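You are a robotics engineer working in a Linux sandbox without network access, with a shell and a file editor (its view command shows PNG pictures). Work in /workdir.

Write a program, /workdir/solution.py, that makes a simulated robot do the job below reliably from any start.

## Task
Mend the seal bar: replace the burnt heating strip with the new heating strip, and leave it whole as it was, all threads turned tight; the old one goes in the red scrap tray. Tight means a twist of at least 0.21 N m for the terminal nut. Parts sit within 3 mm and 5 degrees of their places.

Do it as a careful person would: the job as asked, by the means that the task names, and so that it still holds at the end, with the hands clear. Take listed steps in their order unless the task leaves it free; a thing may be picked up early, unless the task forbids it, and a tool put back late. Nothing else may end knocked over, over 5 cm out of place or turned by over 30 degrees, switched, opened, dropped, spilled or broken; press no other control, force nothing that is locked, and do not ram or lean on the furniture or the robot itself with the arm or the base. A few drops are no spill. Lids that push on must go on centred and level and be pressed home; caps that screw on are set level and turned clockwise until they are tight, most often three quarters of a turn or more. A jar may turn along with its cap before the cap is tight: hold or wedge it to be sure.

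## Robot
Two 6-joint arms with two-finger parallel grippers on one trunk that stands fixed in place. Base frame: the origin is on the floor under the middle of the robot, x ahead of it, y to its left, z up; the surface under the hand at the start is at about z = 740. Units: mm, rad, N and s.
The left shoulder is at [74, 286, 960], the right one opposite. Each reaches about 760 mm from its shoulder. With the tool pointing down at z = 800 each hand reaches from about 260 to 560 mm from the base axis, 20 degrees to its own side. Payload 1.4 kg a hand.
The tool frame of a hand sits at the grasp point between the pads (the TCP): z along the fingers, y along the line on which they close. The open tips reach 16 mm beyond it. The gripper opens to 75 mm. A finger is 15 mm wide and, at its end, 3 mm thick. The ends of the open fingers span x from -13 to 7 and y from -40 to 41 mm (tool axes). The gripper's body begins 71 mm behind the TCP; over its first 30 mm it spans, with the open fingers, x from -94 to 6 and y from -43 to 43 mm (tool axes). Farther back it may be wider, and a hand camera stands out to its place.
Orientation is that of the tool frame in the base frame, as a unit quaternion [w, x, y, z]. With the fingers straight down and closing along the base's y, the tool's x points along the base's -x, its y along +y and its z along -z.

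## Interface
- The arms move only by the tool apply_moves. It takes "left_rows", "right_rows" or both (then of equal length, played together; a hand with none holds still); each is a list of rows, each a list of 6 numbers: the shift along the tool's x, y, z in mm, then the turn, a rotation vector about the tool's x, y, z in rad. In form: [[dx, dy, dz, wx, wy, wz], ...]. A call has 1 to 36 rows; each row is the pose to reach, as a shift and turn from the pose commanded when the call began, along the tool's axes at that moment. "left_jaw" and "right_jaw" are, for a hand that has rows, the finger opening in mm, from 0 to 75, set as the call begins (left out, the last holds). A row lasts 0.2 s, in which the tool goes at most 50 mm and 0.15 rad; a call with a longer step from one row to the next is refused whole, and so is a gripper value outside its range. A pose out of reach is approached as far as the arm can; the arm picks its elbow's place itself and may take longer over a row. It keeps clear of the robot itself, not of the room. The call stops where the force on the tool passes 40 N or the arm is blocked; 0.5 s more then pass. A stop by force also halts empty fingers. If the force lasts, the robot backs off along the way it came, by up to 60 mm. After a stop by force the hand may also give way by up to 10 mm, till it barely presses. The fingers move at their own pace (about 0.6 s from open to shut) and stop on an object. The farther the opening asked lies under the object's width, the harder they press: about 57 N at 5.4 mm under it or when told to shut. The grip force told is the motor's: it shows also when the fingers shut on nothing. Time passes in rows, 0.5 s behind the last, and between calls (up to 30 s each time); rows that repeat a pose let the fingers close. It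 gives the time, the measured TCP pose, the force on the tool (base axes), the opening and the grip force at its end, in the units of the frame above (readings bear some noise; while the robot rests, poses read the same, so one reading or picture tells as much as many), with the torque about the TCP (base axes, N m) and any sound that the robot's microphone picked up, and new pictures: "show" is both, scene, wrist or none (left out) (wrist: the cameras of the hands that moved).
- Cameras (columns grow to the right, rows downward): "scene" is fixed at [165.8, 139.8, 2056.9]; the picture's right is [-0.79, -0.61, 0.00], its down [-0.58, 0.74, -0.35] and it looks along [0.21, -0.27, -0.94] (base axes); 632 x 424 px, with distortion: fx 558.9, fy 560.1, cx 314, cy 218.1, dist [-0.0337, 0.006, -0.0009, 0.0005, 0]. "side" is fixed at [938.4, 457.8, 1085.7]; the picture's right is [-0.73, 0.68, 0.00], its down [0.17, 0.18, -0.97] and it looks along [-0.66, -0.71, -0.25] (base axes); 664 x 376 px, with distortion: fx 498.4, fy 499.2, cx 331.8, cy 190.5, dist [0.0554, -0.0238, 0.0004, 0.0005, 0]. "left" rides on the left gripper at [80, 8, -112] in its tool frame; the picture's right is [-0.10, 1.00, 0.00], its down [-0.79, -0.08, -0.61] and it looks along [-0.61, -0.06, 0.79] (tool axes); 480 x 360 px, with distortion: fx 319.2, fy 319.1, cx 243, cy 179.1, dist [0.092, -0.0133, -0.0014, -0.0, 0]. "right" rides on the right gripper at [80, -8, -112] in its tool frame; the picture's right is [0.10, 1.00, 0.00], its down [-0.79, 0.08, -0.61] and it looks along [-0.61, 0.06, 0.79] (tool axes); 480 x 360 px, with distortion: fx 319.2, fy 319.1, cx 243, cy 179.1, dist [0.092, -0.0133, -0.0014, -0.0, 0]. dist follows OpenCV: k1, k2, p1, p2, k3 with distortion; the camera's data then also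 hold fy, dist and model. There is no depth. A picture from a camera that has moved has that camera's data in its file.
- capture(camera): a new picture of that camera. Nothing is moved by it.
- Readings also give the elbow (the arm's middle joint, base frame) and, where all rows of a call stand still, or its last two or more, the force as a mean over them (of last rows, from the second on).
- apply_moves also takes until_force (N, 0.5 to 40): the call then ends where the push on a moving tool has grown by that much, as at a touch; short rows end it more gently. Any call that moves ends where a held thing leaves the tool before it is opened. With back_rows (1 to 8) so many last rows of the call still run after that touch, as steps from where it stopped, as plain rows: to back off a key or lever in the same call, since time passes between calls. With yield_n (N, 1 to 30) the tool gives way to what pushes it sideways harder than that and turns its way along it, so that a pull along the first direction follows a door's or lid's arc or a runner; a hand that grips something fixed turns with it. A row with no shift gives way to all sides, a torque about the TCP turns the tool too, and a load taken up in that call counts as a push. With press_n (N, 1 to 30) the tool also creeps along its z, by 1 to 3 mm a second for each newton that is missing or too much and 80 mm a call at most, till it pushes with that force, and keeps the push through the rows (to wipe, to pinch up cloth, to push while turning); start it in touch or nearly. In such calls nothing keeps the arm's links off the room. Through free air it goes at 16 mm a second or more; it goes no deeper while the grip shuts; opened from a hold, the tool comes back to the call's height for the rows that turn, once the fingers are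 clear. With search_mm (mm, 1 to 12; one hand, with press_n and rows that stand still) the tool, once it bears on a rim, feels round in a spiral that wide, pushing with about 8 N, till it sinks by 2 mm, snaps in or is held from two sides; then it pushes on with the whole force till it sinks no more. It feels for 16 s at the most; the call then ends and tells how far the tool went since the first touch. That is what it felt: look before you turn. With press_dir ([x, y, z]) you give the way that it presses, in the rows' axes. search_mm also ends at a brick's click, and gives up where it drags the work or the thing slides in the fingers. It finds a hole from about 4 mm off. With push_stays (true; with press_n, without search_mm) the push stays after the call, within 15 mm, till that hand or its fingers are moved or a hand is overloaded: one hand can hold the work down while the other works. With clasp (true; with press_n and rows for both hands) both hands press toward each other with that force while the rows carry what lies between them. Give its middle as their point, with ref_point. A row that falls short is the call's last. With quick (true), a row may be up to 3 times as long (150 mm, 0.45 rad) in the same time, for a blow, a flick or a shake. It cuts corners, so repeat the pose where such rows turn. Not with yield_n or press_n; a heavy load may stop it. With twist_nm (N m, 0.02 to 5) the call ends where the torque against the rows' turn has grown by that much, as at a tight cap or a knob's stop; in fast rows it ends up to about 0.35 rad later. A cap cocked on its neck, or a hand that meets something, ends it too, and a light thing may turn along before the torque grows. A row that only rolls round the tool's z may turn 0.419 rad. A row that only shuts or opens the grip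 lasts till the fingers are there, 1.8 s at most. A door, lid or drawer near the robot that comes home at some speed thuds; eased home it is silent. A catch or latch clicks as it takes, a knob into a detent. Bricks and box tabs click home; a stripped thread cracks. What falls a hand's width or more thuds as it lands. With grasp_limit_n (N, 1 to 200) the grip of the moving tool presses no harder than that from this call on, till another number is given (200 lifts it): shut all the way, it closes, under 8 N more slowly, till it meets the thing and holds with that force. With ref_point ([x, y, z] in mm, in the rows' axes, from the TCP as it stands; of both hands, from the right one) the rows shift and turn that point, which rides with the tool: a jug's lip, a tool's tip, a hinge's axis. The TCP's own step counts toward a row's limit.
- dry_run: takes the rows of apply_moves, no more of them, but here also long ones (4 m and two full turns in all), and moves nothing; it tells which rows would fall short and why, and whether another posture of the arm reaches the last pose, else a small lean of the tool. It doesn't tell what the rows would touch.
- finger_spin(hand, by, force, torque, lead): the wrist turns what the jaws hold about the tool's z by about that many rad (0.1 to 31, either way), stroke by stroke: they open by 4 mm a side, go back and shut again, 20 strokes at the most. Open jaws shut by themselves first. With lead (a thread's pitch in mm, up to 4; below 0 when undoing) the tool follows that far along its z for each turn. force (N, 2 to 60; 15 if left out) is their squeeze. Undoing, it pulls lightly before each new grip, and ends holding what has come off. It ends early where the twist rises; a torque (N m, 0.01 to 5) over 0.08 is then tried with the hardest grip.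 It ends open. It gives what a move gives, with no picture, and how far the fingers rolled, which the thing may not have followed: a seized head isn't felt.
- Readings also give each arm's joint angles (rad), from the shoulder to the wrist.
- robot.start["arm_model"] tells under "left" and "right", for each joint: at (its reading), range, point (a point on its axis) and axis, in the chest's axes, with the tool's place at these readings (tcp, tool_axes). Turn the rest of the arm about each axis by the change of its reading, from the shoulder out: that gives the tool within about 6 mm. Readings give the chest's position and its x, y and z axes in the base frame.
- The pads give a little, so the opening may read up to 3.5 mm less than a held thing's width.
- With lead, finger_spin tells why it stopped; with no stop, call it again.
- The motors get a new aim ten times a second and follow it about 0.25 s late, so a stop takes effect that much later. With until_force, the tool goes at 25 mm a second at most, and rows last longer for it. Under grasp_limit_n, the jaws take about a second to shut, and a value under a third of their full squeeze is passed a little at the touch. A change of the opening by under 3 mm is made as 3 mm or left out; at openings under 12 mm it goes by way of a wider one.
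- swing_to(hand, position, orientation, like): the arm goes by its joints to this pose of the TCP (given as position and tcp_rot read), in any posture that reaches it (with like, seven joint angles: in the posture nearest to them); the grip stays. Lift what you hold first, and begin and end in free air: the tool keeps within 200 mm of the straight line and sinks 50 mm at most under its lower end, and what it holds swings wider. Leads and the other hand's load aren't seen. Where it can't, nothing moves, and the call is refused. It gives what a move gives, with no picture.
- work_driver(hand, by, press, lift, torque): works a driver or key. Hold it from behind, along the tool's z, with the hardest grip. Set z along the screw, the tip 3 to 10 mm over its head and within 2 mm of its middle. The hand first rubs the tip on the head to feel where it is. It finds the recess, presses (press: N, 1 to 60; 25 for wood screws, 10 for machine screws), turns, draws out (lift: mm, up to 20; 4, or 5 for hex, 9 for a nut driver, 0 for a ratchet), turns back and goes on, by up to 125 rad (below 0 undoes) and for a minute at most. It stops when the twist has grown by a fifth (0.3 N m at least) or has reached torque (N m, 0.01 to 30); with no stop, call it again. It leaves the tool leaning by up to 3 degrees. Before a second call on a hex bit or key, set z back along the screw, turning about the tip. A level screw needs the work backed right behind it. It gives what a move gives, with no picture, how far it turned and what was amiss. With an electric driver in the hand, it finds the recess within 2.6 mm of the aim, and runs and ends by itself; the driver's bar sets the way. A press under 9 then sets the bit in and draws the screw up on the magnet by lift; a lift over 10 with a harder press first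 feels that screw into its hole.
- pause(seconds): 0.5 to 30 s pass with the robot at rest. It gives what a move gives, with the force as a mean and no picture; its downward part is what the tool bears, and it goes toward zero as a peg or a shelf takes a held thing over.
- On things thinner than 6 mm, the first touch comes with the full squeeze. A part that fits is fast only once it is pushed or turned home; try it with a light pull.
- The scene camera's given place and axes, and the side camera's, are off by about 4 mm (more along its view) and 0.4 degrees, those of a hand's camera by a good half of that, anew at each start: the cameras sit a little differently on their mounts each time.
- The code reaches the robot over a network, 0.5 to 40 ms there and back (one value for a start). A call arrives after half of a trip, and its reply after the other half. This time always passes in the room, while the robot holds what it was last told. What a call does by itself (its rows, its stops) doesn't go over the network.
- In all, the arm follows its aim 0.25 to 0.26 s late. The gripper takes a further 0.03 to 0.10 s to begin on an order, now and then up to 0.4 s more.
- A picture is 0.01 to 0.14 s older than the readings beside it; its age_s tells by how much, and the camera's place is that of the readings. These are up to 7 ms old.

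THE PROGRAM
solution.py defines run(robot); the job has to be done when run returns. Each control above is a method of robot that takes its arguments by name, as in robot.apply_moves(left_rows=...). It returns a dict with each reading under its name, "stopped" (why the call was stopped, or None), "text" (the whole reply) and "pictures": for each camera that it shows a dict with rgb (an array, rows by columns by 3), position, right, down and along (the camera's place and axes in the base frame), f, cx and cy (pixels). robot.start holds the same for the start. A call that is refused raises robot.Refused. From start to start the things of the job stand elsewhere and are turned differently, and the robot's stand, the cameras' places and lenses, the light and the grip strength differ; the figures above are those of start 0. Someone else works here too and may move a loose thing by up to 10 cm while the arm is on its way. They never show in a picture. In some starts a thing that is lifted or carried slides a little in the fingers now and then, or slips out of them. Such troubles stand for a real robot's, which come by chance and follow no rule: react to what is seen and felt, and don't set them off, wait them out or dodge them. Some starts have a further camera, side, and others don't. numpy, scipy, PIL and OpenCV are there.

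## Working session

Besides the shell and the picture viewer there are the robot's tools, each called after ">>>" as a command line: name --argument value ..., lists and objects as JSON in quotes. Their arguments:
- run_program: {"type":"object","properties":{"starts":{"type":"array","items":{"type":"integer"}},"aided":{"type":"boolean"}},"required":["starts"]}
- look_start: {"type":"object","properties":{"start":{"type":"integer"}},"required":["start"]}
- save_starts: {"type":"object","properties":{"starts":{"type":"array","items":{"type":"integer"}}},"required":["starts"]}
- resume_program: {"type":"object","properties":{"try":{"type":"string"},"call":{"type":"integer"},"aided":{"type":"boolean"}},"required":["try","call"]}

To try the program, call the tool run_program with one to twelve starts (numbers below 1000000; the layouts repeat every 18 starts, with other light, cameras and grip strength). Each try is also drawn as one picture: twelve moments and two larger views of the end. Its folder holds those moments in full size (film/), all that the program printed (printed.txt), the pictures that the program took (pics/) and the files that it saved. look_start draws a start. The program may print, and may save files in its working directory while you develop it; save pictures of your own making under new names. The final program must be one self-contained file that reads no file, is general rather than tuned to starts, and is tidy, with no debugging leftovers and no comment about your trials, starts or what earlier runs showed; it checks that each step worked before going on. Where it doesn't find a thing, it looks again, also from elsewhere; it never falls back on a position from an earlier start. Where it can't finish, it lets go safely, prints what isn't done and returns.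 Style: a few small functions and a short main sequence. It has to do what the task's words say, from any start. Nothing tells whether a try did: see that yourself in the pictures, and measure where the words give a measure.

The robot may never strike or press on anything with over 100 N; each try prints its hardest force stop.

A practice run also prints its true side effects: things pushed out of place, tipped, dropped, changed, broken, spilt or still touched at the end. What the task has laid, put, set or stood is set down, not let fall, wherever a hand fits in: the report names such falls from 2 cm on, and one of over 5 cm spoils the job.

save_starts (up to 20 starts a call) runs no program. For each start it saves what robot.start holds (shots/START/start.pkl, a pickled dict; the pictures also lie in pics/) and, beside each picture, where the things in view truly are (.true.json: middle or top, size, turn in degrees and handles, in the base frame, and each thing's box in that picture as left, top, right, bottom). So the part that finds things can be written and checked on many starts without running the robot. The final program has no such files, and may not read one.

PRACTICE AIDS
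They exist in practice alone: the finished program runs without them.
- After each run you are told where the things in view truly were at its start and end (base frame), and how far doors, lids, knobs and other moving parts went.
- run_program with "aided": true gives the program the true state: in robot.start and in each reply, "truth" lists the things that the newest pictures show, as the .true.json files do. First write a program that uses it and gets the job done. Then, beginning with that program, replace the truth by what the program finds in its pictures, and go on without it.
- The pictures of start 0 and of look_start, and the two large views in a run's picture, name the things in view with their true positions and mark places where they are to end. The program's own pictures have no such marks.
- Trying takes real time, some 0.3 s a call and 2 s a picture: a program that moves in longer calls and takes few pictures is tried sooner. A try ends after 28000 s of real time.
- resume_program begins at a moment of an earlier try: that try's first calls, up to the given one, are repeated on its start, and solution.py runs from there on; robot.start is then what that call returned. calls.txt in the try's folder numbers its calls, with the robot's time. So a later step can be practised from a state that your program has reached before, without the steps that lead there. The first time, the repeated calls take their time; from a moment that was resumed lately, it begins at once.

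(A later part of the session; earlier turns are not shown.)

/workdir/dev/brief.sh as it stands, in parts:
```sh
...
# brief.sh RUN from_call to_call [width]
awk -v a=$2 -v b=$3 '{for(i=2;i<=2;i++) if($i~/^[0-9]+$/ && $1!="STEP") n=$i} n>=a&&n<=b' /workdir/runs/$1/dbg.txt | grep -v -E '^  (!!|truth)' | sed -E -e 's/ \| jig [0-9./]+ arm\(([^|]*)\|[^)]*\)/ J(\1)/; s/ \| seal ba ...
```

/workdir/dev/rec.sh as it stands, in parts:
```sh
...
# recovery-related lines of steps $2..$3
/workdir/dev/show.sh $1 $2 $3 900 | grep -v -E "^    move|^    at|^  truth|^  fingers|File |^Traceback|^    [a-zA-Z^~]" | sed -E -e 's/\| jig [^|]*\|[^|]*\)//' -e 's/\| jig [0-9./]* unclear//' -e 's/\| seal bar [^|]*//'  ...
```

>>> run_program --starts '[568,1819,1823,576,577,578,579,581,582,588,589,591]' --aided true

```text
start 568: the program ran to its end; ended at 896 s after 379 calls; force stops 1, the hardest at 40 N; side effects: sb strip is still touched; picture: runs/061_start568/film.png
truly, at the start (base frame, mm): new heating strip middle [484.0, 61.0, 756.0], turned -90.0 degrees; non-stick cover middle [406.0, -35.0, 775.0], turned -90.0 degrees; end clamp middle [406.0, 115.0, 787.0], turned -90.0 degrees; end clamp middle [406.0, -185.0, 787.0], turned 90.0 degrees; terminal nut middle [406.0, 123.0, 802.0], turned -90.0 degrees; terminal nut middle [406.0, -193.0, 802.0], turned -90.0 degrees; scrap top [296.0, -76.0, 744.0], turned -90.0 degrees; red scrap tray middle [296.0, -76.0, 752.0], turned -90.0 degrees; seal bar middle [406.0, -35.0, 775.0], turned -90.0 degrees; strip rest middle [509.0, 61.0, 747.0], turned -90.0 degrees; dash type block middle [297.0, -498.0, 761.0], turned -90.0 degrees; leaflet middle [721.0, -132.0, 873.0], turned -95.0 degrees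; figure six type block middle [363.0, -498.0, 761.0], turned -90.0 degrees
truly, at the end (base frame, mm): new heating strip middle [450.0, 14.0, 742.0], turned -89.0 degrees; non-stick cover middle [534.0, 61.0, 762.0], turned -86.0 degrees; end clamp middle [507.0, -255.0, 747.0], turned -134.0 degrees; end clamp middle [305.0, 170.0, 747.0], turned 113.0 degrees; terminal nut middle [363.0, 200.0, 748.0], turned -130.0 degrees; terminal nut middle [481.0, -191.0, 748.0], turned 117.0 degrees; burnt heating strip middle [301.0, -79.0, 746.0], turned -89.0 degrees; scrap top [302.0, -80.0, 744.0], turned -89.0 degrees; seal bar middle [405.0, -35.0, 775.0], turned -90.0 degrees; red scrap tray middle [302.0, -80.0, 752.0], turned -89.0 degrees; strip rest middle [510.0, 61.0, 747.0], turned -90.0 degrees; leaflet middle [721.0, -132.0, 873.0], turned -95.0 degrees; figure eight type block middle [429.0, -498.0, 761.0], turned -90.0 degrees; figure seven type block middle [495.0, -498.0, 761.0], turned -90.0 degrees; figure six type block middle [363.0, -498.0, 761.0], turned -90.0 degrees; type tray middle [396.0, -523.0, 746.0], turned -90.0 degrees
dropped
dropped
the fingers missed the new strip
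the fingers missed the new strip
the fingers missed the new strip
the fingers missed the new strip
the fingers missed the new strip
stopped in row 4 (left hand): the force on the tool passed its limit at 40 N (the readings are from after the stop); the commanded pose is now the measured one
the fingers missed the new strip
FAILED Mishap('giving up after 8 attempts')

start 1819: the program ran to its end; ended at 904 s after 353 calls; force stops 0; side effects: sb burnt is still touched; picture: runs/061_start1819/film.png
truly, at the start (base frame, mm): new heating strip middle [451.0, -179.0, 756.0], turned -130.0 degrees; non-stick cover middle [439.0, -64.0, 775.0], turned -135.0 degrees; end clamp middle [546.0, 42.0, 787.0], turned -135.0 degrees; end clamp middle [333.0, -171.0, 787.0], turned 45.0 degrees; terminal nut middle [551.0, 47.0, 802.0], turned -135.0 degrees; terminal nut middle [327.0, -176.0, 802.0], turned -135.0 degrees; scrap top [342.0, 28.0, 744.0], turned -135.0 degrees; seal bar middle [439.0, -64.0, 775.0], turned -135.0 degrees; red scrap tray middle [342.0, 28.0, 752.0], turned -135.0 degrees; strip rest middle [470.0, -195.0, 747.0], turned -130.0 degrees; figure six type block middle [81.0, -361.0, 761.0], turned -135.0 degrees; figure eight type block middle [128.0, -408.0, 761.0], turned -135.0 degrees; leaflet middle [641.0, -307.0, 873.0], turned -131.0 degrees; figure seven type block middle [175.0, -455.0, 761.0], turned -135.0 degrees; type tray middle [87.0, -402.0, 746.0], turned -135.0 degrees; figure four type block middle [139.0, -490.0, 761.0], turned -135.0 degrees
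truly, at the end (base frame, mm): new heating strip middle [451.0, -179.0, 756.0], turned -130.0 degrees; non-stick cover middle [489.0, -213.0, 762.0], turned -130.0 degrees; end clamp middle [594.0, -90.0, 747.0], turned -158.0 degrees; end clamp middle [359.0, -364.0, 747.0], turned -112.0 degrees; terminal nut middle [539.0, 148.0, 748.0], turned -46.0 degrees; terminal nut middle [602.0, 119.0, 748.0], turned 142.0 degrees; burnt heating strip middle [420.0, -30.0, 751.0], turned -135.0 degrees; scrap top [342.0, 28.0, 744.0], turned -135.0 degrees; seal bar middle [439.0, -64.0, 775.0], turned -135.0 degrees; red scrap tray middle [342.0, 28.0, 752.0], turned -135.0 degrees; strip rest middle [470.0, -195.0, 747.0], turned -130.0 degrees; leaflet middle [641.0, -307.0, 873.0], turned -131.0 degrees
dropped
stopped in row 3 (right hand): the held thing left the tool; the commanded pose is now the measured one
the burnt strip is not seen at its place
the fingers missed the burnt strip
the fingers missed the burnt strip
the burnt strip is not seen at its place
the burnt strip is not seen at its place
the fingers missed the burnt strip
FAILED Mishap('giving up after 8 attempts')

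start 1823: the program ran to its end; ended at 941 s after 391 calls; force stops 0; side effects: none; picture: runs/061_start1823/film.png
truly, at the start (base frame, mm): new heating strip middle [436.0, 105.0, 756.0], turned -92.0 degrees; non-stick cover middle [356.0, 115.0, 775.0], turned -90.0 degrees; end clamp middle [356.0, 266.0, 787.0], turned -90.0 degrees; end clamp middle [356.0, -35.0, 787.0], turned 90.0 degrees; terminal nut middle [356.0, 273.0, 802.0], turned -90.0 degrees; terminal nut middle [356.0, -43.0, 802.0], turned -90.0 degrees; scrap top [238.0, -4.0, 744.0], turned -79.0 degrees; red scrap tray middle [238.0, -4.0, 752.0], turned -79.0 degrees; seal bar middle [356.0, 115.0, 775.0], turned -90.0 degrees; strip rest middle [461.0, 104.0, 747.0], turned -92.0 degrees; dash type block middle [247.0, -348.0, 761.0], turned -90.0 degrees; figure six type block middle [313.0, -348.0, 761.0], turned -90.0 degrees; leaflet middle [659.0, 156.0, 873.0], turned -89.0 degrees; figure eight type block middle [379.0, -348.0, 761.0], turned -90.0 degrees; type tray middle [346.0, -373.0, 746.0], turned -90.0 degrees; figure seven type block middle [445.0, -348.0, 761.0], turned -90.0 degrees
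truly, at the end (base frame, mm): 
dropped
dropped
the fingers missed the new strip
the fingers missed the new strip
the fingers missed the new strip
the fingers missed the new strip
the fingers missed the new strip
the fingers missed the new strip
the fingers missed the new strip
FAILED Mishap('giving up after 8 attempts')

start 576: the program ran to its end; ended at 1186 s after 480 calls; force stops 0; side effects: none; picture: runs/061_start576/film.png
truly, at the start (base frame, mm): new heating strip middle [526.0, -239.0, 756.0], turned -132.0 degrees; non-stick cover middle [439.0, -206.0, 775.0], turned -135.0 degrees; end clamp middle [546.0, -99.0, 787.0], turned -135.0 degrees; end clamp middle [333.0, -312.0, 787.0], turned 45.0 degrees; terminal nut middle [551.0, -94.0, 802.0], turned -135.0 degrees; terminal nut middle [327.0, -318.0, 802.0], turned -135.0 degrees; scrap top [377.0, -72.0, 744.0], turned -139.0 degrees; red scrap tray middle [377.0, -72.0, 752.0], turned -139.0 degrees; seal bar middle [439.0, -206.0, 775.0], turned -135.0 degrees; strip rest middle [544.0, -256.0, 747.0], turned -132.0 degrees; leaflet middle [582.0, -495.0, 873.0], turned -142.0 degrees; figure eight type block middle [128.0, -549.0, 761.0], turned -135.0 degrees; figure six type block middle [81.0, -503.0, 761.0], turned -135.0 degrees; figure seven type block middle [175.0, -596.0, 761.0], turned -135.0 degrees; dash type block middle [35.0, -456.0, 761.0], turned -135.0 degrees; type tray middle [87.0, -544.0, 746.0], turned -135.0 degrees
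truly, at the end (base frame, mm): new heating strip middle [439.0, -206.0, 778.0], turned -135.0 degrees; non-stick cover middle [440.0, -206.0, 775.0], turned -135.0 degrees; end clamp middle [546.0, -100.0, 787.0], turned -135.0 degrees; end clamp middle [332.0, -313.0, 787.0], turned 45.0 degrees; terminal nut middle [551.0, -95.0, 802.0], turned -169.0 degrees; terminal nut middle [327.0, -318.0, 802.0], turned 76.0 degrees; burnt heating strip middle [377.0, -76.0, 746.0], turned -139.0 degrees; scrap top [380.0, -76.0, 744.0], turned -139.0 degrees; figure six type block middle [81.0, -503.0, 761.0], turned -135.0 degrees; dash type block middle [35.0, -456.0, 761.0], turned -135.0 degrees; slash type block middle [46.0, -538.0, 761.0], turned -135.0 degrees; figure eight type block middle [128.0, -549.0, 761.0], turned -135.0 degrees; slash type block middle [-1.0, -491.0, 761.0], turned -135.0 degrees; figure two type block middle [93.0, -585.0, 761.0], turned -135.0 degrees; type tray middle [87.0, -544.0, 746.0], turned -135.0 degrees; figure seven type block middle [175.0, -596.0, 761.0], turned -135.0 degrees
dropped
dropped

start 577: the program ran to its end; ended at 1299 s after 520 calls; force stops 0; side effects: none; picture: runs/061_start577/film.png
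truly, at the start (base frame, mm): new heating strip middle [451.0, -179.0, 756.0], turned -130.0 degrees; non-stick cover middle [439.0, -64.0, 775.0], turned -135.0 degrees; end clamp middle [546.0, 42.0, 787.0], turned -135.0 degrees; end clamp middle [333.0, -171.0, 787.0], turned 45.0 degrees; terminal nut middle [551.0, 47.0, 802.0], turned -135.0 degrees; terminal nut middle [327.0, -176.0, 802.0], turned -135.0 degrees; burnt heating strip middle [439.0, -64.0, 778.0], turned -135.0 degrees; scrap top [342.0, 28.0, 744.0], turned -135.0 degrees; strip rest middle [470.0, -195.0, 747.0], turned -130.0 degrees; seal bar middle [439.0, -64.0, 775.0], turned -135.0 degrees; red scrap tray middle [342.0, 28.0, 752.0], turned -135.0 degrees; leaflet middle [641.0, -307.0, 873.0], turned -131.0 degrees; figure seven type block middle [175.0, -455.0, 761.0], turned -135.0 degrees; type tray middle [87.0, -402.0, 746.0], turned -135.0 degrees; figure four type block middle [139.0, -490.0, 761.0], turned -135.0 degrees
truly, at the end (base frame, mm): new heating strip middle [439.0, -65.0, 778.0], turned -135.0 degrees; non-stick cover middle [439.0, -64.0, 775.0], turned -135.0 degrees; end clamp middle [545.0, 41.0, 787.0], turned -134.0 degrees; end clamp middle [332.0, -171.0, 787.0], turned 44.0 degrees; terminal nut middle [551.0, 46.0, 802.0], turned 148.0 degrees; terminal nut middle [327.0, -176.0, 802.0], turned 154.0 degrees; burnt heating strip middle [342.0, 30.0, 746.0], turned -135.0 degrees; scrap top [341.0, 29.0, 744.0], turned -135.0 degrees; figure four type block middle [139.0, -490.0, 761.0], turned -135.0 degrees; figure seven type block middle [175.0, -455.0, 761.0], turned -135.0 degrees; type tray middle [87.0, -402.0, 746.0], turned -135.0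 degrees; type holder middle [-98.0, -588.0, 761.0], turned -135.0 degrees; clamp frame middle [4.0, -690.0, 750.0], turned -135.0 degrees; leaflet middle [145.0, -831.0, 873.0], turned -135.0 degrees; red scrap tray middle [341.0, 29.0, 752.0], turned -135.0 degrees
dropped
dropped
the terminal nut is not seen at its place

start 578: the program ran to its end; ended at 1476 s after 625 calls; force stops 0; side effects: none; picture: runs/061_start578/film.png
truly, at the start (base frame, mm): new heating strip middle [434.0, -194.0, 756.0], turned -136.0 degrees; non-stick cover middle [368.0, -135.0, 775.0], turned -135.0 degrees; end clamp middle [475.0, -29.0, 787.0], turned -135.0 degrees; end clamp middle [262.0, -242.0, 787.0], turned 45.0 degrees; terminal nut middle [480.0, -23.0, 802.0], turned -135.0 degrees; terminal nut middle [257.0, -247.0, 802.0], turned -135.0 degrees; scrap top [300.0, -38.0, 744.0], turned -140.0 degrees; seal bar middle [368.0, -135.0, 775.0], turned -135.0 degrees; strip rest middle [452.0, -212.0, 747.0], turned -136.0 degrees; red scrap tray middle [300.0, -38.0, 752.0], turned -140.0 degrees; leaflet middle [638.0, -306.0, 873.0], turned -145.0 degrees; figure seven type block middle [104.0, -525.0, 761.0], turned -135.0 degrees
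truly, at the end (base frame, mm): new heating strip middle [368.0, -136.0, 778.0], turned -135.0 degrees; non-stick cover middle [367.0, -135.0, 775.0], turned -135.0 degrees; end clamp middle [475.0, -29.0, 787.0], turned -135.0 degrees; end clamp middle [262.0, -243.0, 787.0], turned 47.0 degrees; terminal nut middle [480.0, -24.0, 802.0], turned 141.0 degrees; terminal nut middle [256.0, -248.0, 802.0], turned 146.0 degrees; burnt heating strip middle [301.0, -39.0, 746.0], turned -140.0 degrees; scrap top [298.0, -37.0, 744.0], turned -139.0 degrees; figure seven type block middle [104.0, -525.0, 761.0], turned -135.0 degrees; figure eight type block middle [57.0, -479.0, 761.0], turned -135.0 degrees; figure four type block middle [68.0, -561.0, 761.0], turned -135.0 degrees; figure two type block middle [22.0, -514.0, 761.0], turned -135.0 degrees; type tray middle [16.0, -473.0, 746.0], turned -135.0 degrees; frame nut middle [-155.0, -460.0, 748.0], turned 45.0 degrees; type holder middle [-169.0, -658.0, 761.0], turned -135.0 degrees; clamp frame middle [-67.0, -761.0, 750.0], turned -135.0 degrees
dropped
dropped
the clamp has turned under the nut
the clamp has turned under the nut
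the clamp has turned under the nut

start 579: the program ran to its end; ended at 1211 s after 488 calls; force stops 0; side effects: none; picture: runs/061_start579/film.png
truly, at the start (base frame, mm): new heating strip middle [423.0, -275.0, 756.0], turned -139.0 degrees; non-stick cover middle [368.0, -206.0, 775.0], turned -135.0 degrees; end clamp middle [475.0, -99.0, 787.0], turned -135.0 degrees; end clamp middle [262.0, -312.0, 787.0], turned 45.0 degrees; terminal nut middle [480.0, -94.0, 802.0], turned -135.0 degrees; terminal nut middle [257.0, -318.0, 802.0], turned -135.0 degrees; scrap top [294.0, -117.0, 744.0], turned -142.0 degrees; seal bar middle [368.0, -206.0, 775.0], turned -135.0 degrees; red scrap tray middle [294.0, -117.0, 752.0], turned -142.0 degrees; strip rest middle [440.0, -294.0, 747.0], turned -139.0 degrees; leaflet middle [584.0, -421.0, 873.0], turned -137.0 degrees
truly, at the end (base frame, mm): new heating strip middle [369.0, -206.0, 778.0], turned -135.0 degrees; non-stick cover middle [370.0, -206.0, 775.0], turned -135.0 degrees; end clamp middle [476.0, -100.0, 787.0], turned -135.0 degrees; end clamp middle [261.0, -312.0, 787.0], turned 45.0 degrees; terminal nut middle [480.0, -95.0, 802.0], turned 139.0 degrees; terminal nut middle [256.0, -317.0, 802.0], turned 129.0 degrees; burnt heating strip middle [292.0, -117.0, 746.0], turned -142.0 degrees; scrap top [293.0, -116.0, 744.0], turned -142.0 degrees; figure six type block middle [10.0, -503.0, 761.0], turned -135.0 degrees; figure eight type block middle [57.0, -549.0, 761.0], turned -135.0 degrees; dash type block middle [-36.0, -456.0, 761.0], turned -135.0 degrees; slash type block middle [-25.0, -538.0, 761.0], turned -135.0 degrees; figure seven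 type block middle [104.0, -596.0, 761.0], turned -135.0 degrees; figure two type block middle [22.0, -585.0, 761.0], turned -135.0 degrees; type tray middle [16.0, -544.0, 746.0], turned -135.0 degrees; slash type block middle [-72.0, -491.0, 761.0], turned -135.0 degrees
dropped
dropped

start 581: the program ran to its end; ended at 1286 s after 524 calls; force stops 0; side effects: none; picture: runs/061_start581/film.png
truly, at the start (base frame, mm): new heating strip middle [436.0, 104.0, 756.0], turned -92.0 degrees; non-stick cover middle [356.0, 115.0, 775.0], turned -90.0 degrees; end clamp middle [356.0, 265.0, 787.0], turned -90.0 degrees; end clamp middle [356.0, -35.0, 787.0], turned 90.0 degrees; terminal nut middle [356.0, 273.0, 802.0], turned -90.0 degrees; terminal nut middle [356.0, -43.0, 802.0], turned -90.0 degrees; scrap top [238.0, -4.0, 744.0], turned -79.0 degrees; figure six type block middle [313.0, -348.0, 761.0], turned -90.0 degrees; slash type block middle [313.0, -398.0, 761.0], turned -90.0 degrees; slash type block middle [247.0, -398.0, 761.0], turned -90.0 degrees; dash type block middle [247.0, -348.0, 761.0], turned -90.0 degrees; figure two type block middle [379.0, -398.0, 761.0], turned -90.0 degrees; figure eight type block middle [379.0, -348.0, 761.0], turned -90.0 degrees; type tray middle [346.0, -373.0, 746.0], turned -90.0 degrees; figure four type block middle [445.0, -398.0, 761.0], turned -90.0 degrees; figure seven type block middle [445.0, -348.0, 761.0], turned -90.0 degrees
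truly, at the end (base frame, mm): new heating strip middle [356.0, 115.0, 778.0], turned -90.0 degrees; non-stick cover middle [356.0, 114.0, 775.0], turned -90.0 degrees; end clamp middle [356.0, 265.0, 787.0], turned -90.0 degrees; end clamp middle [356.0, -36.0, 787.0], turned 89.0 degrees; terminal nut middle [356.0, 272.0, 802.0], turned -157.0 degrees; terminal nut middle [356.0, -44.0, 802.0], turned -154.0 degrees; burnt heating strip middle [237.0, -4.0, 746.0], turned -80.0 degrees; scrap top [235.0, -5.0, 744.0], turned -80.0 degrees; frame nut middle [216.0, -485.0, 748.0], turned 90.0 degrees; slash type block middle [247.0, -398.0, 761.0], turned -90.0 degrees; dash type block middle [247.0, -348.0, 761.0], turned -90.0 degrees; seal bar middle [356.0, 114.0, 775.0], turned -90.0 degrees; slash type block middle [313.0, -398.0, 761.0], turned -90.0 degrees; figure six type block middle [313.0, -348.0, 761.0], turned -90.0 degrees; type tray middle [346.0, -373.0, 746.0], turned -90.0 degrees; strip rest middle [461.0, 104.0, 747.0], turned -91.0 degrees
dropped
dropped

start 582: the program ran to its end; ended at 1502 s after 686 calls; force stops 0; side effects: none; picture: runs/061_start582/film.png
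truly, at the start (base frame, mm): new heating strip middle [537.0, -245.0, 756.0], turned -132.0 degrees; non-stick cover middle [510.0, -135.0, 775.0], turned -135.0 degrees; end clamp middle [616.0, -29.0, 787.0], turned -135.0 degrees; end clamp middle [403.0, -242.0, 787.0], turned 45.0 degrees; terminal nut middle [622.0, -23.0, 802.0], turned -135.0 degrees; terminal nut middle [398.0, -247.0, 802.0], turned -135.0 degrees; scrap top [457.0, 7.0, 744.0], turned -137.0 degrees; seal bar middle [510.0, -135.0, 775.0], turned -135.0 degrees; strip rest middle [556.0, -261.0, 747.0], turned -132.0 degrees; red scrap tray middle [457.0, 7.0, 752.0], turned -137.0 degrees; dash type block middle [105.0, -385.0, 761.0], turned -135.0 degrees; figure six type block middle [152.0, -432.0, 761.0], turned -135.0 degrees; figure eight type block middle [199.0, -479.0, 761.0], turned -135.0 degrees; figure seven type block middle [245.0, -525.0, 761.0], turned -135.0 degrees; type tray middle [158.0, -473.0, 746.0], turned -135.0 degrees; slash type block middle [117.0, -467.0, 761.0], turned -135.0 degrees
truly, at the end (base frame, mm): new heating strip middle [510.0, -135.0, 778.0], turned -135.0 degrees; non-stick cover middle [510.0, -134.0, 775.0], turned -135.0 degrees; end clamp middle [615.0, -29.0, 787.0], turned -136.0 degrees; end clamp middle [403.0, -242.0, 787.0], turned 44.0 degrees; terminal nut middle [622.0, -23.0, 802.0], turned 46.0 degrees; terminal nut middle [398.0, -246.0, 802.0], turned 173.0 degrees; burnt heating strip middle [480.0, 25.0, 746.0], turned -139.0 degrees; scrap top [486.0, 29.0, 744.0], turned -138.0 degrees; slash type block middle [117.0, -467.0, 761.0], turned -135.0 degrees; figure two type block middle [163.0, -514.0, 761.0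], turned -135.0 degrees; figure six type block middle [152.0, -432.0, 761.0], turned -135.0 degrees; figure eight type block middle [199.0, -479.0, 761.0], turned -135.0 degrees; dash type block middle [105.0, -385.0, 761.0], turned -135.0 degrees; type tray middle [158.0, -473.0, 746.0], turned -135.0 degrees; figure four type block middle [210.0, -561.0, 761.0], turned -135.0 degrees; figure seven type block middle [245.0, -525.0, 761.0], turned -135.0 degrees
dropped
the fingers missed the burnt strip
the burnt strip is not in the tray
dropped
the clamp has turned under the nut
the clamp has turned under the nut

start 588: the program ran to its end; ended at 1286 s after 517 calls; force stops 0; side effects: none; picture: runs/061_start588/film.png
truly, at the start (base frame, mm): new heating strip middle [603.0, 47.0, 756.0], turned -78.0 degrees; non-stick cover middle [506.0, -35.0, 775.0], turned -90.0 degrees; end clamp middle [506.0, 115.0, 787.0], turned -90.0 degrees; end clamp middle [506.0, -185.0, 787.0], turned 90.0 degrees; terminal nut middle [506.0, 123.0, 802.0], turned -90.0 degrees; terminal nut middle [506.0, -193.0, 802.0], turned -90.0 degrees; burnt heating strip middle [506.0, -35.0, 778.0], turned -90.0 degrees; scrap top [370.0, -81.0, 744.0], turned -90.0 degrees; dash type block middle [397.0, -498.0, 761.0], turned -90.0 degrees; slash type block middle [397.0, -548.0, 761.0], turned -90.0 degrees; figure six type block middle [463.0, -498.0, 761.0], turned -90.0 degrees; slash type block middle [463.0, -548.0, 761.0], turned -90.0 degrees; frame nut middle [366.0, -635.0, 748.0], turned 90.0 degrees; type tray middle [496.0, -523.0, 746.0], turned -90.0 degrees; figure eight type block middle [529.0, -498.0, 761.0], turned -90.0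 degrees; figure two type block middle [529.0, -548.0, 761.0], turned -90.0 degrees
truly, at the end (base frame, mm): new heating strip middle [506.0, -35.0, 778.0], turned -90.0 degrees; non-stick cover middle [505.0, -34.0, 775.0], turned -90.0 degrees; end clamp middle [506.0, 115.0, 787.0], turned -90.0 degrees; end clamp middle [506.0, -186.0, 787.0], turned 90.0 degrees; terminal nut middle [507.0, 123.0, 802.0], turned -151.0 degrees; terminal nut middle [505.0, -193.0, 802.0], turned 75.0 degrees; burnt heating strip middle [370.0, -83.0, 746.0], turned -91.0 degrees; scrap top [370.0, -81.0, 744.0], turned -90.0 degrees; dash type block middle [397.0, -498.0, 761.0], turned -90.0 degrees; slash type block middle [397.0, -548.0, 761.0], turned -90.0 degrees; frame nut middle [366.0, -635.0, 748.0], turned 90.0 degrees; figure six type block middle [463.0, -498.0, 761.0], turned -90.0 degrees
dropped
dropped

start 589: the program ran to its end; ended at 873 s after 359 calls; force stops 0; side effects: sb burnt is still touched; picture: runs/061_start589/film.png
truly, at the start (base frame, mm): new heating strip middle [494.0, -194.0, 756.0], turned -137.0 degrees; non-stick cover middle [439.0, -135.0, 775.0], turned -135.0 degrees; end clamp middle [546.0, -29.0, 787.0], turned -135.0 degrees; end clamp middle [333.0, -242.0, 787.0], turned 45.0 degrees; terminal nut middle [551.0, -23.0, 802.0], turned -135.0 degrees; terminal nut middle [327.0, -247.0, 802.0], turned -135.0 degrees; burnt heating strip middle [439.0, -135.0, 778.0], turned -135.0 degrees; scrap top [316.0, -110.0, 744.0], turned -131.0 degrees; red scrap tray middle [316.0, -110.0, 752.0], turned -131.0 degrees; seal bar middle [439.0, -135.0, 775.0], turned -135.0 degrees; strip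 rest middle [511.0, -213.0, 747.0], turned -137.0 degrees; figure eight type block middle [128.0, -479.0, 761.0], turned -135.0 degrees; figure seven type block middle [175.0, -525.0, 761.0], turned -135.0 degrees; leaflet middle [601.0, -418.0, 873.0], turned -125.0 degrees; type tray middle [87.0, -473.0, 746.0], turned -135.0 degrees; figure two type block middle [93.0, -514.0, 761.0], turned -135.0 degrees
truly, at the end (base frame, mm): new heating strip middle [494.0, -194.0, 756.0], turned -137.0 degrees; non-stick cover middle [528.0, -230.0, 762.0], turned -137.0 degrees; end clamp middle [406.0, -368.0, 747.0], turned 158.0 degrees; end clamp middle [294.0, -378.0, 747.0], turned -45.0 degrees; terminal nut middle [351.0, -372.0, 748.0], turned 88.0 degrees; terminal nut middle [319.0, -430.0, 748.0], turned 155.0 degrees; burnt heating strip middle [318.0, 10.0, 815.0], turned 172.0 degrees; seal bar middle [439.0, -135.0, 775.0], turned -135.0 degrees; strip rest middle [511.0, -213.0, 747.0], turned -137.0 degrees; leaflet middle [601.0, -418.0, 873.0], turned -125.0 degrees
dropped
the fingers missed the burnt strip
the fingers missed the burnt strip
the burnt strip is not seen at its place
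the burnt strip is not seen at its place
the fingers missed the burnt strip
the scrap tray is not seen at its place
the scrap tray is not to be seen
FAILED Mishap('giving up after 8 attempts')

start 591: the program ran to its end; ended at 1261 s after 522 calls; force stops 0; side effects: none; picture: runs/061_start591/film.png
truly, at the start (base frame, mm): new heating strip middle [596.0, -240.0, 756.0], turned -127.0 degrees; non-stick cover middle [474.0, -171.0, 775.0], turned -135.0 degrees; end clamp middle [581.0, -64.0, 787.0], turned -135.0 degrees; end clamp middle [368.0, -277.0, 787.0], turned 45.0 degrees; terminal nut middle [586.0, -59.0, 802.0], turned -135.0 degrees; terminal nut middle [363.0, -282.0, 802.0], turned -135.0 degrees; scrap top [456.0, -1.0, 744.0], turned -130.0 degrees; red scrap tray middle [456.0, -1.0, 752.0], turned -130.0 degrees; seal bar middle [474.0, -171.0, 775.0], turned -135.0 degrees; figure six type block middle [117.0, -467.0, 761.0], turned -135.0 degrees; dash type block middle [70.0, -421.0, 761.0], turned -135.0 degrees; figure eight type block middle [163.0, -514.0, 761.0], turned -135.0 degrees; strip rest middle [616.0, -255.0, 747.0], turned -127.0 degrees; figure seven type block middle [210.0, -561.0, 761.0], turned -135.0 degrees; type tray middle [122.0, -508.0, 746.0], turned -135.0 degrees; slash type block middle [81.0, -503.0, 761.0], turned -135.0 degrees
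truly, at the end (base frame, mm): new heating strip middle [475.0, -171.0, 778.0], turned -135.0 degrees; non-stick cover middle [475.0, -171.0, 775.0], turned -135.0 degrees; end clamp middle [581.0, -64.0, 787.0], turned -134.0 degrees; end clamp middle [367.0, -278.0, 787.0], turned 44.0 degrees; terminal nut middle [586.0, -59.0, 802.0], turned 35.0 degrees; terminal nut middle [362.0, -282.0, 802.0], turned 167.0 degrees; burnt heating strip middle [458.0, 1.0, 746.0], turned -129.0 degrees; scrap top [457.0, -1.0, 744.0], turned -130.0 degrees; slash type block middle [81.0, -503.0, 761.0], turned -135.0 degrees; figure six type block middle [117.0, -467.0, 761.0], turned -135.0 degrees; figure two type block middle [128.0, -549.0, 761.0], turned -135.0 degrees; dash type block middle [70.0, -421.0, 761.0], turned -135.0 degrees; figure eight type block middle [163.0, -514.0, 761.0], turned -135.0 degrees; type tray middle [122.0, -508.0, 746.0], turned -135.0 degrees; figure four type block middle [175.0, -596.0, 761.0], turned -135.0 degrees; figure seven type block middle [210.0, -561.0, 761.0], turned -135.0 degrees
the fingers missed the nut
dropped
dropped
```

```bash
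cd /workdir/runs; for r in 568 1823; do echo == $r; n=$(grep -n "DROP new" 061_start$r/dbg.txt | cut -d: -f1); tail -n +$n 061_start$r/dbg.txt | grep -E "DROP|move|plan|pin|MISHAP" | awk '!(/plan/ && p ~ /plan/) && !(/pin/ && p ~ /pin/){print} {p=$0}' | head -24 | sed -E "s/ +/ /g; s/\.0([],)])/\1/g; s/\('[a-z -]+', /(/g" | cut -c1-150; done
```

```text
== 568
 DROP new strip at [445.9 16.8 830. ] -> [([450, 13, 742], -89, 0)]
 MISHAP 257 dropped travel<thread<transfer<deliver
 move 258 r F [ 1.1 0.5 -0.2] M 0.02 jaw 45.4
 pin 264 | new strip 0.91 1.3 -0.2 -4.0 0.3° pitch 1.0 [452.7 14.3 726.7] yaw -90 z-axis [-31 1 95] astray {U78} {U94} [([450, 13, 742], -89, 0)]
 plan 0.4s cost 21.8 left lean 12 grip [-137. 0. 9.4] to [400.7 -33.1 776. ] -90
 move 272 l (4.1 -2.4 14.1|-0.3 -0.9 -0) F [-6.2 1.9 9.9] M 0.03 jaw 29.9
 move 273 l (1.4 -1.1 13.4|-0.4 -0.5 0.2) F [-5.1 0.5 8.8] M 0.01 jaw 19.8
 move 274 l F [-6.3 0. 10. ] M -0.01 jaw 0.0
 MISHAP 274 the fingers missed the new strip take<transfer<deliver<refit<persist
 move 275 l F [2.1 0.3 0.5] M 0.01 jaw 44.6
 pin 283 | new strip 0.91 2.6 -0.7 -5.6 -0.1° pitch -4.0 [453.8 10. 726.5] yaw -88 z-axis [-42 -8 91] astray {U65} {U85} [([450, 13, 742], -89, 0)]
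 plan 0.3s cost 6.3 right lean 0 grip [-135.2 0. 9.7] to [401.4 -33.3 776. ] 90
 move 291 r (0.1 -0.7 8.0|-0.0 -0.1 -0.2) F [-1.5 1. 4.8] M -0.04 jaw 30.2
 move 292 r (-4.0 0.5 8.6|-0.1 0.7 -0.1) F [1.8 0.2 2.8] M 0.05 jaw 20.5
 move 293 r F [1.2 0.7 1.4] M 0.03 jaw 0.0
 MISHAP 293 the fingers missed the new strip take<transfer<deliver<refit<persist
 move 294 r F [1.1 0.3 1.7] M 0.02 jaw 45.0
 pin 302 | new strip 0.83 -0.2 0.1 0.0 -0.0° [444.3 16.5 740. ] yaw -89 z-axis [ 0 0 100] {U82} {U86} [([449, 14, 742], -89, 0)]
 plan 0.5s cost 6.3 left lean 0 grip [-135.2 0. 9.7] to [401.7 -33. 776. ] -90
 move 310 l (-1.0 1.1 23.0|0.3 0.3 0.2) F [-5.2 0.6 11.4] M -0.06 jaw 30.2
 move 311 l (-5.0 1.7 22.4|0.7 1.5 0.4) F [-6.1 1. 13.3] M -0.08 jaw 20.5
 move 312 l F [-5.6 -1.4 14.6] M -0.06 jaw 0.0
 MISHAP 312 the fingers missed the new strip take<transfer<deliver<refit<persist
 move 313 l F [-2.8 0.4 12.4] M 0.00 jaw 44.6
== 1823
 DROP new strip at [396.4 113.6 826.7] -> []
 MISHAP 261 dropped travel<thread<transfer<deliver
 move 262 r F [ 0.6 -0.7 -0.1] M 0.00 jaw 45.1
 pin 268 | new strip 0.88 -0.1 -0.0 0.0 -0.0° [406.5 112.7 740. ] yaw -91 z-axis [ 0 0 100] {U88} []
 plan 0.2s cost 3.9 right lean 38 grip [-140.8 0. 8.3] to [359.7 117.3 776. ] 90
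 move 277 r (-3.1 -0.7 10.3|0.1 0.7 -0.1) F [-2.1 -5.2 8.3] M 0.17 jaw 30.4
 move 278 r (-0.7 2.3 10.9|1.0 1.3 -0.1) F [ 0.7 -2.1 6.7] M 0.05 jaw 20.5
 move 279 r F [-0.1 -0.6 2.1] M -0.02 jaw 0.0
 MISHAP 279 the fingers missed the new strip take<transfer<deliver<refit<persist
 move 280 r F [ 0.7 -0.9 4. ] M 0.09 jaw 44.5
 pin 288 | new strip 0.76 0.3 -0.4 0.0 -0.0° [405.2 116. 740. ] yaw -90 z-axis [ 0 0 100] {U77} [([401, 113, 742], -90, 180)]
 plan 0.4s cost 7.3 right lean 22 grip [-138.4 0. 9.1] to [359.9 117.8 776. ] 90
 move 300 r (-1.3 -0.3 10.0|-0.1 0.2 -0.1) F [-4.8 -4.3 7.1] M 0.09 jaw 29.8
 move 301 r (-4.8 0.4 9.8|-0.2 1.6 -0.2) F [-1. -1.3 6.4] M 0.05 jaw 19.8
 move 302 r F [2.7 0.8 3.6] M 0.01 jaw 0.0
 MISHAP 302 the fingers missed the new strip take<transfer<deliver<refit<persist
 move 303 r F [2.3 0.5 1.1] M 0.04 jaw 44.5
 pin 309 | new strip 0.88 0.2 0.0 0.0 -0.0° [404. 115.2 740. ] yaw -90 z-axis [ 0 0 100] {U88} []
 plan 0.5s cost 6.0 right lean 12 grip [-137. 0. 9.4] to [359.8 117. 776. ] 90
 move 317 r (-1.1 0.2 10.0|0.1 0.1 0.1) F [-2.7 -1.6 7.4] M 0.06 jaw 29.4
 move 318 r (-3.3 0.3 10.6|-0.4 0.6 -0.2) F [ 0.4 -0.7 5.4] M 0.03 jaw 19.8
 move 319 r F [0.8 0.9 1. ] M -0.01 jaw 0.0
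 MISHAP 319 the fingers missed the new strip take<transfer<deliver<refit<persist
 move 320 r F [2.3 0.7 3.3] M 0.01 jaw 45.1
```

```bash
cd /workdir/runs; cat > ../dev/after.sh <<'E'
#!/bin/bash
# after.sh RUN PATTERN LINES
n=$(grep -n "$2" /workdir/runs/$1/dbg.txt | head -1 | cut -d: -f1); tail -n +$n /workdir/runs/$1/dbg.txt | grep -E "DROP|move [0-9]+ . \(|plan|pin|MISHAP|STEP|drag|tumble" | awk '!(/plan/ && p ~ /plan/){print} {p=$0}' | head -$3 | sed -E "s/ +/ /g; s/\.0([],)])/\1/g; s/\('[a-z -]+', /(/g; s/; the commanded.*one//; s/ M -?[0-9.]+//; s/plan [0-9.]+s/plan/; s/(pin [0-9]+) \| [a-z ]+ ([0-9.]+)[^[]*/\1 \2 /" | cut -c1-${4:-150}
E
chmod +x ../dev/after.sh; for r in 1819 589; do echo == $r; ../dev/after.sh 061_start$r "DROP burnt" 38; done
```

```text
== 1819
 DROP burnt strip at [412.1 -44.7 827.3] -> [([411, -33, 744], -135, 13)]
 MISHAP 228 dropped travel<put<transfer<deliver
 pin 235 0.74 [410.3 -45.1 744. ] yaw 45 z-axis [ 0 0 100] {U73} {U73} [([411, -33, 744], -135, 13)]
 pin 237 0.73 [410.2 -44.8 744. ] yaw 45 z-axis [ 0 0 100] {U73} {U75} [([411, -33, 744], -135, 13)]
 plan cost 0.1 right lean 0 grip [-41.2 0. 10.2] to [339.5 14.6 745. ] 44
 move 242 r (-1.6 -1.2 5.0|-0.3 0.6 0.2) F [-1. -0.5 7. ] jaw 29.5
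 move 243 r (-0.4 -1.4 5.5|-0.6 0.1 -0) F [ 0.9 -0.9 3. ] jaw 19.5
 MISHAP 245 stopped in row 3 (right hand): the held thing left the tool move<rise<take
 move 245 r (2.3 2.6 -63.5|0.7 -0.7 -0) F [-1.2 -0.3 -1.7] jaw 0.0
 pin 254 0.55 [419. -49.3 740. ] yaw 45 z-axis [ 0 0 100] {U54} {U36} [([419, -31, 751], -135, 90)]
 pin 257 0.54 [419.8 -49. 740. ] yaw 45 z-axis [ 0 0 100] {U61} {U40} [([419, -31, 751], -135, 90)]
 plan cost 11.8 right lean 22 grip [35.6 0. 9.6] to [339.5 14.6 745. ] 44
 MISHAP 259 the burnt strip is not seen at its place pin<look<approach
 pin 267 0.62 [418. -46.7 740. ] yaw 45 z-axis [ 0 0 100] {U68} {U63} [([419, -31, 751], -135, 90)]
 pin 270 0.44 [419.6 -42.7 743.6] yaw 45 z-axis [ 3 -3 100] astray {U41} {U71} [([419, -31, 751], -135, 90)]
 plan cost 7.5 right lean 30 grip [94.4 0. 9.2] to [339.5 14.6 745. ] 44
 move 277 r (-0.3 -0.6 8.2|-0.4 0.2 0) F [-2.3 -2.1 8. ] jaw 30.5
 move 278 r (1.2 0.5 8.1|0.1 -0.3 -0.2) F [ 1.4 -1.4 6.2] jaw 20.5
 MISHAP 279 the fingers missed the burnt strip take<transfer<deliver<scrap<persist
 pin 286 0.54 [423.5 -45.5 740. ] yaw 45 z-axis [ 0 0 100] {U40} {U41} [([420, -31, 751], -135, 90)]
 pin 288 0.59 [423.7 -44.4 740. ] yaw 45 z-axis [ 0 0 100] {U59} {U41} [([420, -31, 751], -135, 90)]
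 plan cost 11.9 right lean 0 grip [-41.2 0. 10.2] to [339.5 14.6 745. ] 44
 move 294 r (-1.0 -0.8 9.6|-0.2 0.2 0) F [-1.4 -1.3 7.6] jaw 30.2
 move 295 r (0.5 -1.2 9.5|-0.7 0.1 -0.1) F [-0.9 -1.6 6.8] jaw 20.2
 MISHAP 296 the fingers missed the burnt strip take<transfer<deliver<scrap<persist
 pin 303 0.40 [421.9 -47.2 740. ] yaw 45 z-axis [ 0 0 100] {U64} {U55} [([421, -32, 751], -135, 90)]
 pin 305 0.71 [423.7 -47.1 740. ] yaw 45 z-axis [ 0 0 100] {U72} {U72} [([421, -32, 751], -135, 90)]
 plan cost 13.8 right lean 12 grip [37. 0. 9.9] to [339.5 14.6 745. ] 44
 MISHAP 310 the burnt strip is not seen at its place pin<look<approach
 pin 316 0.65 [426.2 -46.9 740. ] yaw 45 z-axis [ 0 0 100] {U65} {U68} [([421, -32, 751], -135, 90)]
 MISHAP 319 the burnt strip is not seen at its place pin<examine<track_down<retrieve<deliver
 pin 319 0.25 [424.5 -44. 740. ] yaw 45 z-axis [ 0 0 100] {U54} {U52} [([421, -32, 751], -135, 90)]
 pin 327 0.64 [426.5 -45.9 740. ] yaw 45 z-axis [ 0 0 100] {U64} {U60} [([421, -32, 751], -135, 90)]
 pin 330 0.43 [426. -45.4 740. ] yaw 45 z-axis [ 0 0 100] {U67} {U57} [([421, -32, 751], -135, 90)]
 plan cost 12.8 right lean 22 grip [-44.4 0. 9.6] to [339.5 14.6 745. ] 44
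 MISHAP 334 the burnt strip is not seen at its place pin<look<approach
 pin 340 0.56 [422.5 -45.2 744. ] yaw 45 z-axis [ 0 0 100] {U55} {U59} [([421, -32, 751], -135, 90)]
 pin 343 0.58 [422.8 -45.7 744. ] yaw 45 z-axis [ 0 0 100] {U58} {U53} [([421, -32, 751], -135, 90)]
== 589
 DROP burnt strip at [ 397.6 -113.6 829.2] -> [([384, -120, 744], -132, 2)]
 MISHAP 206 dropped travel<put<transfer<deliver
 pin 212 0.38 [ 395.4 -115.4 740. ] yaw 48 z-axis [ 0 0 100] {U38} [([384, -120, 744], -132, 2)]
 MISHAP 214 the burnt strip is not seen at its place pin<examine<track_down<retrieve<deliver
 pin 214 0.38 [ 393.8 -115.8 744. ] yaw 48 z-axis [ 0 0 100] {U38} {U37} [([384, -120, 744], -132, 2)]
 pin 216 0.34 [416.5 -93. 740. ] yaw 47 z-axis [ 0 0 100] {U35} [([384, -120, 744], -132, 2)]
 MISHAP 218 the burnt strip is not seen at its place pin<examine<track_down<retrieve<deliver
 pin 218 0.34 [416.2 -92.6 744. ] yaw 47 z-axis [ 0 0 100] {U34} {U34} [([384, -120, 744], -132, 2)]
 pin 225 0.38 [ 395.5 -115.4 740. ] yaw 48 z-axis [ 0 0 100] {U36} [([384, -120, 744], -132, 2)]
 MISHAP 227 the burnt strip is not seen at its place pin<examine<track_down<retrieve<deliver
 pin 227 0.38 [ 393.8 -115.8 744. ] yaw 48 z-axis [ 0 0 100] {U39} {U38} [([384, -120, 744], -132, 2)]
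 pin 229 0.34 [418.5 -90.5 740. ] yaw 48 z-axis [ 0 0 100] {U34} [([384, -120, 744], -132, 2)]
 MISHAP 231 the burnt strip is not seen at its place pin<examine<track_down<retrieve<deliver
 pin 231 0.35 [418.6 -90.7 740. ] yaw 47 z-axis [ 0 0 100] {U35} {U35} [([384, -120, 744], -132, 2)]
 pin 236 0.37 [ 395.5 -115.3 740. ] yaw 48 z-axis [ 0 0 100] {U36} [([384, -120, 744], -132, 2)]
 MISHAP 238 the burnt strip is not seen at its place pin<examine<track_down<retrieve<deliver
 pin 238 0.37 [ 393.8 -115.9 744. ] yaw 48 z-axis [ 0 0 100] {U37} {U37} [([384, -120, 744], -132, 2)]
 pin 240 0.34 [418.8 -90.2 740. ] yaw 48 z-axis [ 0 0 100] {U34} [([384, -120, 744], -132, 2)]
 MISHAP 242 the burnt strip is not seen at its place pin<examine<track_down<retrieve<deliver
 pin 242 0.34 [417.8 -91.6 740. ] yaw 47 z-axis [ 0 0 100] {U34} {U34} [([384, -120, 744], -132, 2)]
 plan cost 0.5 right lean 0 grip [-41.2 0. 10.2] to [ 326.8 -104.8 745. ] 49
 move 247 r (-0.2 0.1 0.2|-0.1 -0.1 -0.2) F [0.4 0.2 1.1] jaw 30.5
 MISHAP 248 the fingers missed the burnt strip take<transfer<deliver<scrap<persist
 pin 257 0.53 [ 395.7 -116.4 740. ] yaw 48 z-axis [ 0 0 100] {U52} [([384, -120, 744], -132, 2)]
 pin 260 0.55 [ 392.4 -119.4 744. ] yaw 48 z-axis [ 0 0 100] {U55} {U55} [([384, -120, 744], -132, 2)]
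 plan cost 6.1 right lean 12 grip [131. 0. 9.9] to [ 326.8 -104.8 745. ] 49
 move 266 r (10.9 9.4 27.1|2.3 -2.2 0) F [-4.6 -2.9 14.4] jaw 29.8
 move 267 r (12.4 12.0 28.0|2.9 -2.5 0.1) F [ 0.2 0.4 10.3] jaw 19.9
 MISHAP 268 the fingers missed the burnt strip take<transfer<deliver<scrap<persist
 pin 275 0.77 [329. 7. 740.] yaw -2 z-axis [ 0 0 100] {U77} {U77} [([317, 3, 742], 178, 0)]
 MISHAP 278 the burnt strip is not seen at its place pin<examine<track_down<retrieve<deliver
 pin 278 0.23 [329.8 15.8 764.2] yaw -2 z-axis [ -1 -22 98] astray {U19} {U33} [([317, 3, 742], 178, 0)]
 pin 290 0.72 [329.7 4.3 740. ] yaw -1 z-axis [ 0 0 100] {U72} {U71} [([317, 3, 742], 178, 0)]
 MISHAP 293 the burnt strip is not seen at its place pin<examine<track_down<retrieve<deliver
 pin 293 0.24 [327.8 7.5 740. ] yaw -2 z-axis [ 0 0 100] {U71} {U58} [([317, 3, 742], 178, 0)]
 plan cost 5.6 right lean 22 grip [129.6 0. 9.6] to [ 326.8 -104.8 745. ] 49
 MISHAP 298 the burnt strip is not seen at its place pin<look<approach
 pin 304 0.81 [329.7 9.6 740. ] yaw -3 z-axis [ 0 0 100] {U81} {U79} [([317, 3, 742], 178, 0)]
```

```bash
cd /workdir/runs; for r in 578 582; do echo == $r; awk '/^STEP/{k=$2} /MISHAP/&&k>8{print k,$2,$3,$4}' 061_start$r/dbg.txt;  awk '/^STEP/{k=$2} k>11 && (/STEP/ || /end clamp 0/ || /face/ || /MISHAP/)' 061_start$r/dbg.txt | sed -E 's/\| jig[^|]*\|[^|]*\| seal bar[^|]*//; s/ +/ /g' | cut -c1-120 | head -30; done
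```

```text
== 578
12 418 the clamp
14 537 the clamp
14 579 the clamp
STEP 12 tighten it n=369 t=0
 face right lean 22 19
 look 418 | terminal 0.76 0.9 -0.6 -1.3 0.0° | end clamp 0.65 0.5 -0.2 0.0 0.4°
 MISHAP 418 the clamp has turned under the nut tighten<persist
 face right lean 22 19
 look 434 | end clamp 0.63 0.1 0.2 0.0 0.5°
 look 436 | end clamp 0.68 0.3 0.3 0.0 0.2°
 look 441 | end clamp 0.72 0.3 0.3 0.0 0.0°
 face right lean 22 19
 look 462 | terminal 0.82 0.0 0.2 -1.4 0.0° | end clamp 0.61 -0.1 0.5 0.0 0.1°
STEP 13 put a nut back n=462 t=0
STEP 14 tighten it n=486 t=0
 face right lean 0 19
 look 537 | terminal 0.83 0.2 -0.1 -0.7 -0.0° | end clamp 0.63 0.1 -0.0 0.0 -0.2°
 MISHAP 537 the clamp has turned under the nut tighten<persist
 face right lean 0 19
 look 553 | end clamp 0.66 0.1 0.1 0.0 -0.0°
 look 555 | end clamp 0.74 0.3 0.2 0.0 0.2°
 look 560 | end clamp 0.71 0.1 0.1 0.0 0.1°
 face right lean 0 19
 look 579 | terminal 0.80 -0.3 -0.6 -1.0 -0.0° | end clamp 0.55 0.1 -0.1 0.0 0.5°
 MISHAP 579 the clamp has turned under the nut tighten<persist
 face right lean 0 19
 look 598 | end clamp 0.68 0.1 0.1 -0.0 0.0°
 look 600 | end clamp 0.69 0.1 0.2 0.0 0.0°
 look 605 | end clamp 0.71 0.2 0.2 0.0 0.1°
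 face right lean 0 19
 look 624 | terminal 0.80 0.3 0.5 -1.4 0.0° | end clamp 0.57 0.2 -0.1 0.0 0.3°
== 582
12 520 the clamp
14 640 the clamp
STEP 12 tighten it n=439 t=0
 face right lean 45 10
 look 520 | terminal 0.59 0.2 -0.0 0.2 -0.0° | end clamp 0.65 0.2 -0.0 0.0 0.1°
 MISHAP 520 the clamp has turned under the nut tighten<persist
 face right lean 45 10
 look 539 | end clamp 0.78 0.2 0.2 0.0 -0.1°
 look 541 | end clamp 0.75 0.1 0.1 -0.0 -0.0°
 look 546 | end clamp 0.82 0.1 0.1 0.0 -0.0°
 face right lean 45 10
 look 569 | terminal 0.60 0.2 -0.3 -0.1 0.0° | end clamp 0.67 0.4 0.0 0.0 0.3°
STEP 13 put a nut back n=569 t=0
STEP 14 tighten it n=591 t=0
 face right lean 0 19
 look 640 | terminal 0.83 -0.1 -0.2 0.0 -0.0° | end clamp 0.62 0.1 -0.0 0.0 0.0°
 MISHAP 640 the clamp has turned under the nut tighten<persist
 face right lean 0 19
 look 657 | end clamp 0.72 0.0 0.0 0.0 0.1°
 look 659 | end clamp 0.82 -0.0 -0.1 0.0 0.1°
 look 664 | end clamp 0.89 0.2 0.2 0.0 -0.1°
 face right lean 0 19
 look 684 | terminal 0.85 -0.2 0.0 -0.3 0.0° | end clamp 0.63 0.1 -0.1 -0.0 0.1°
```

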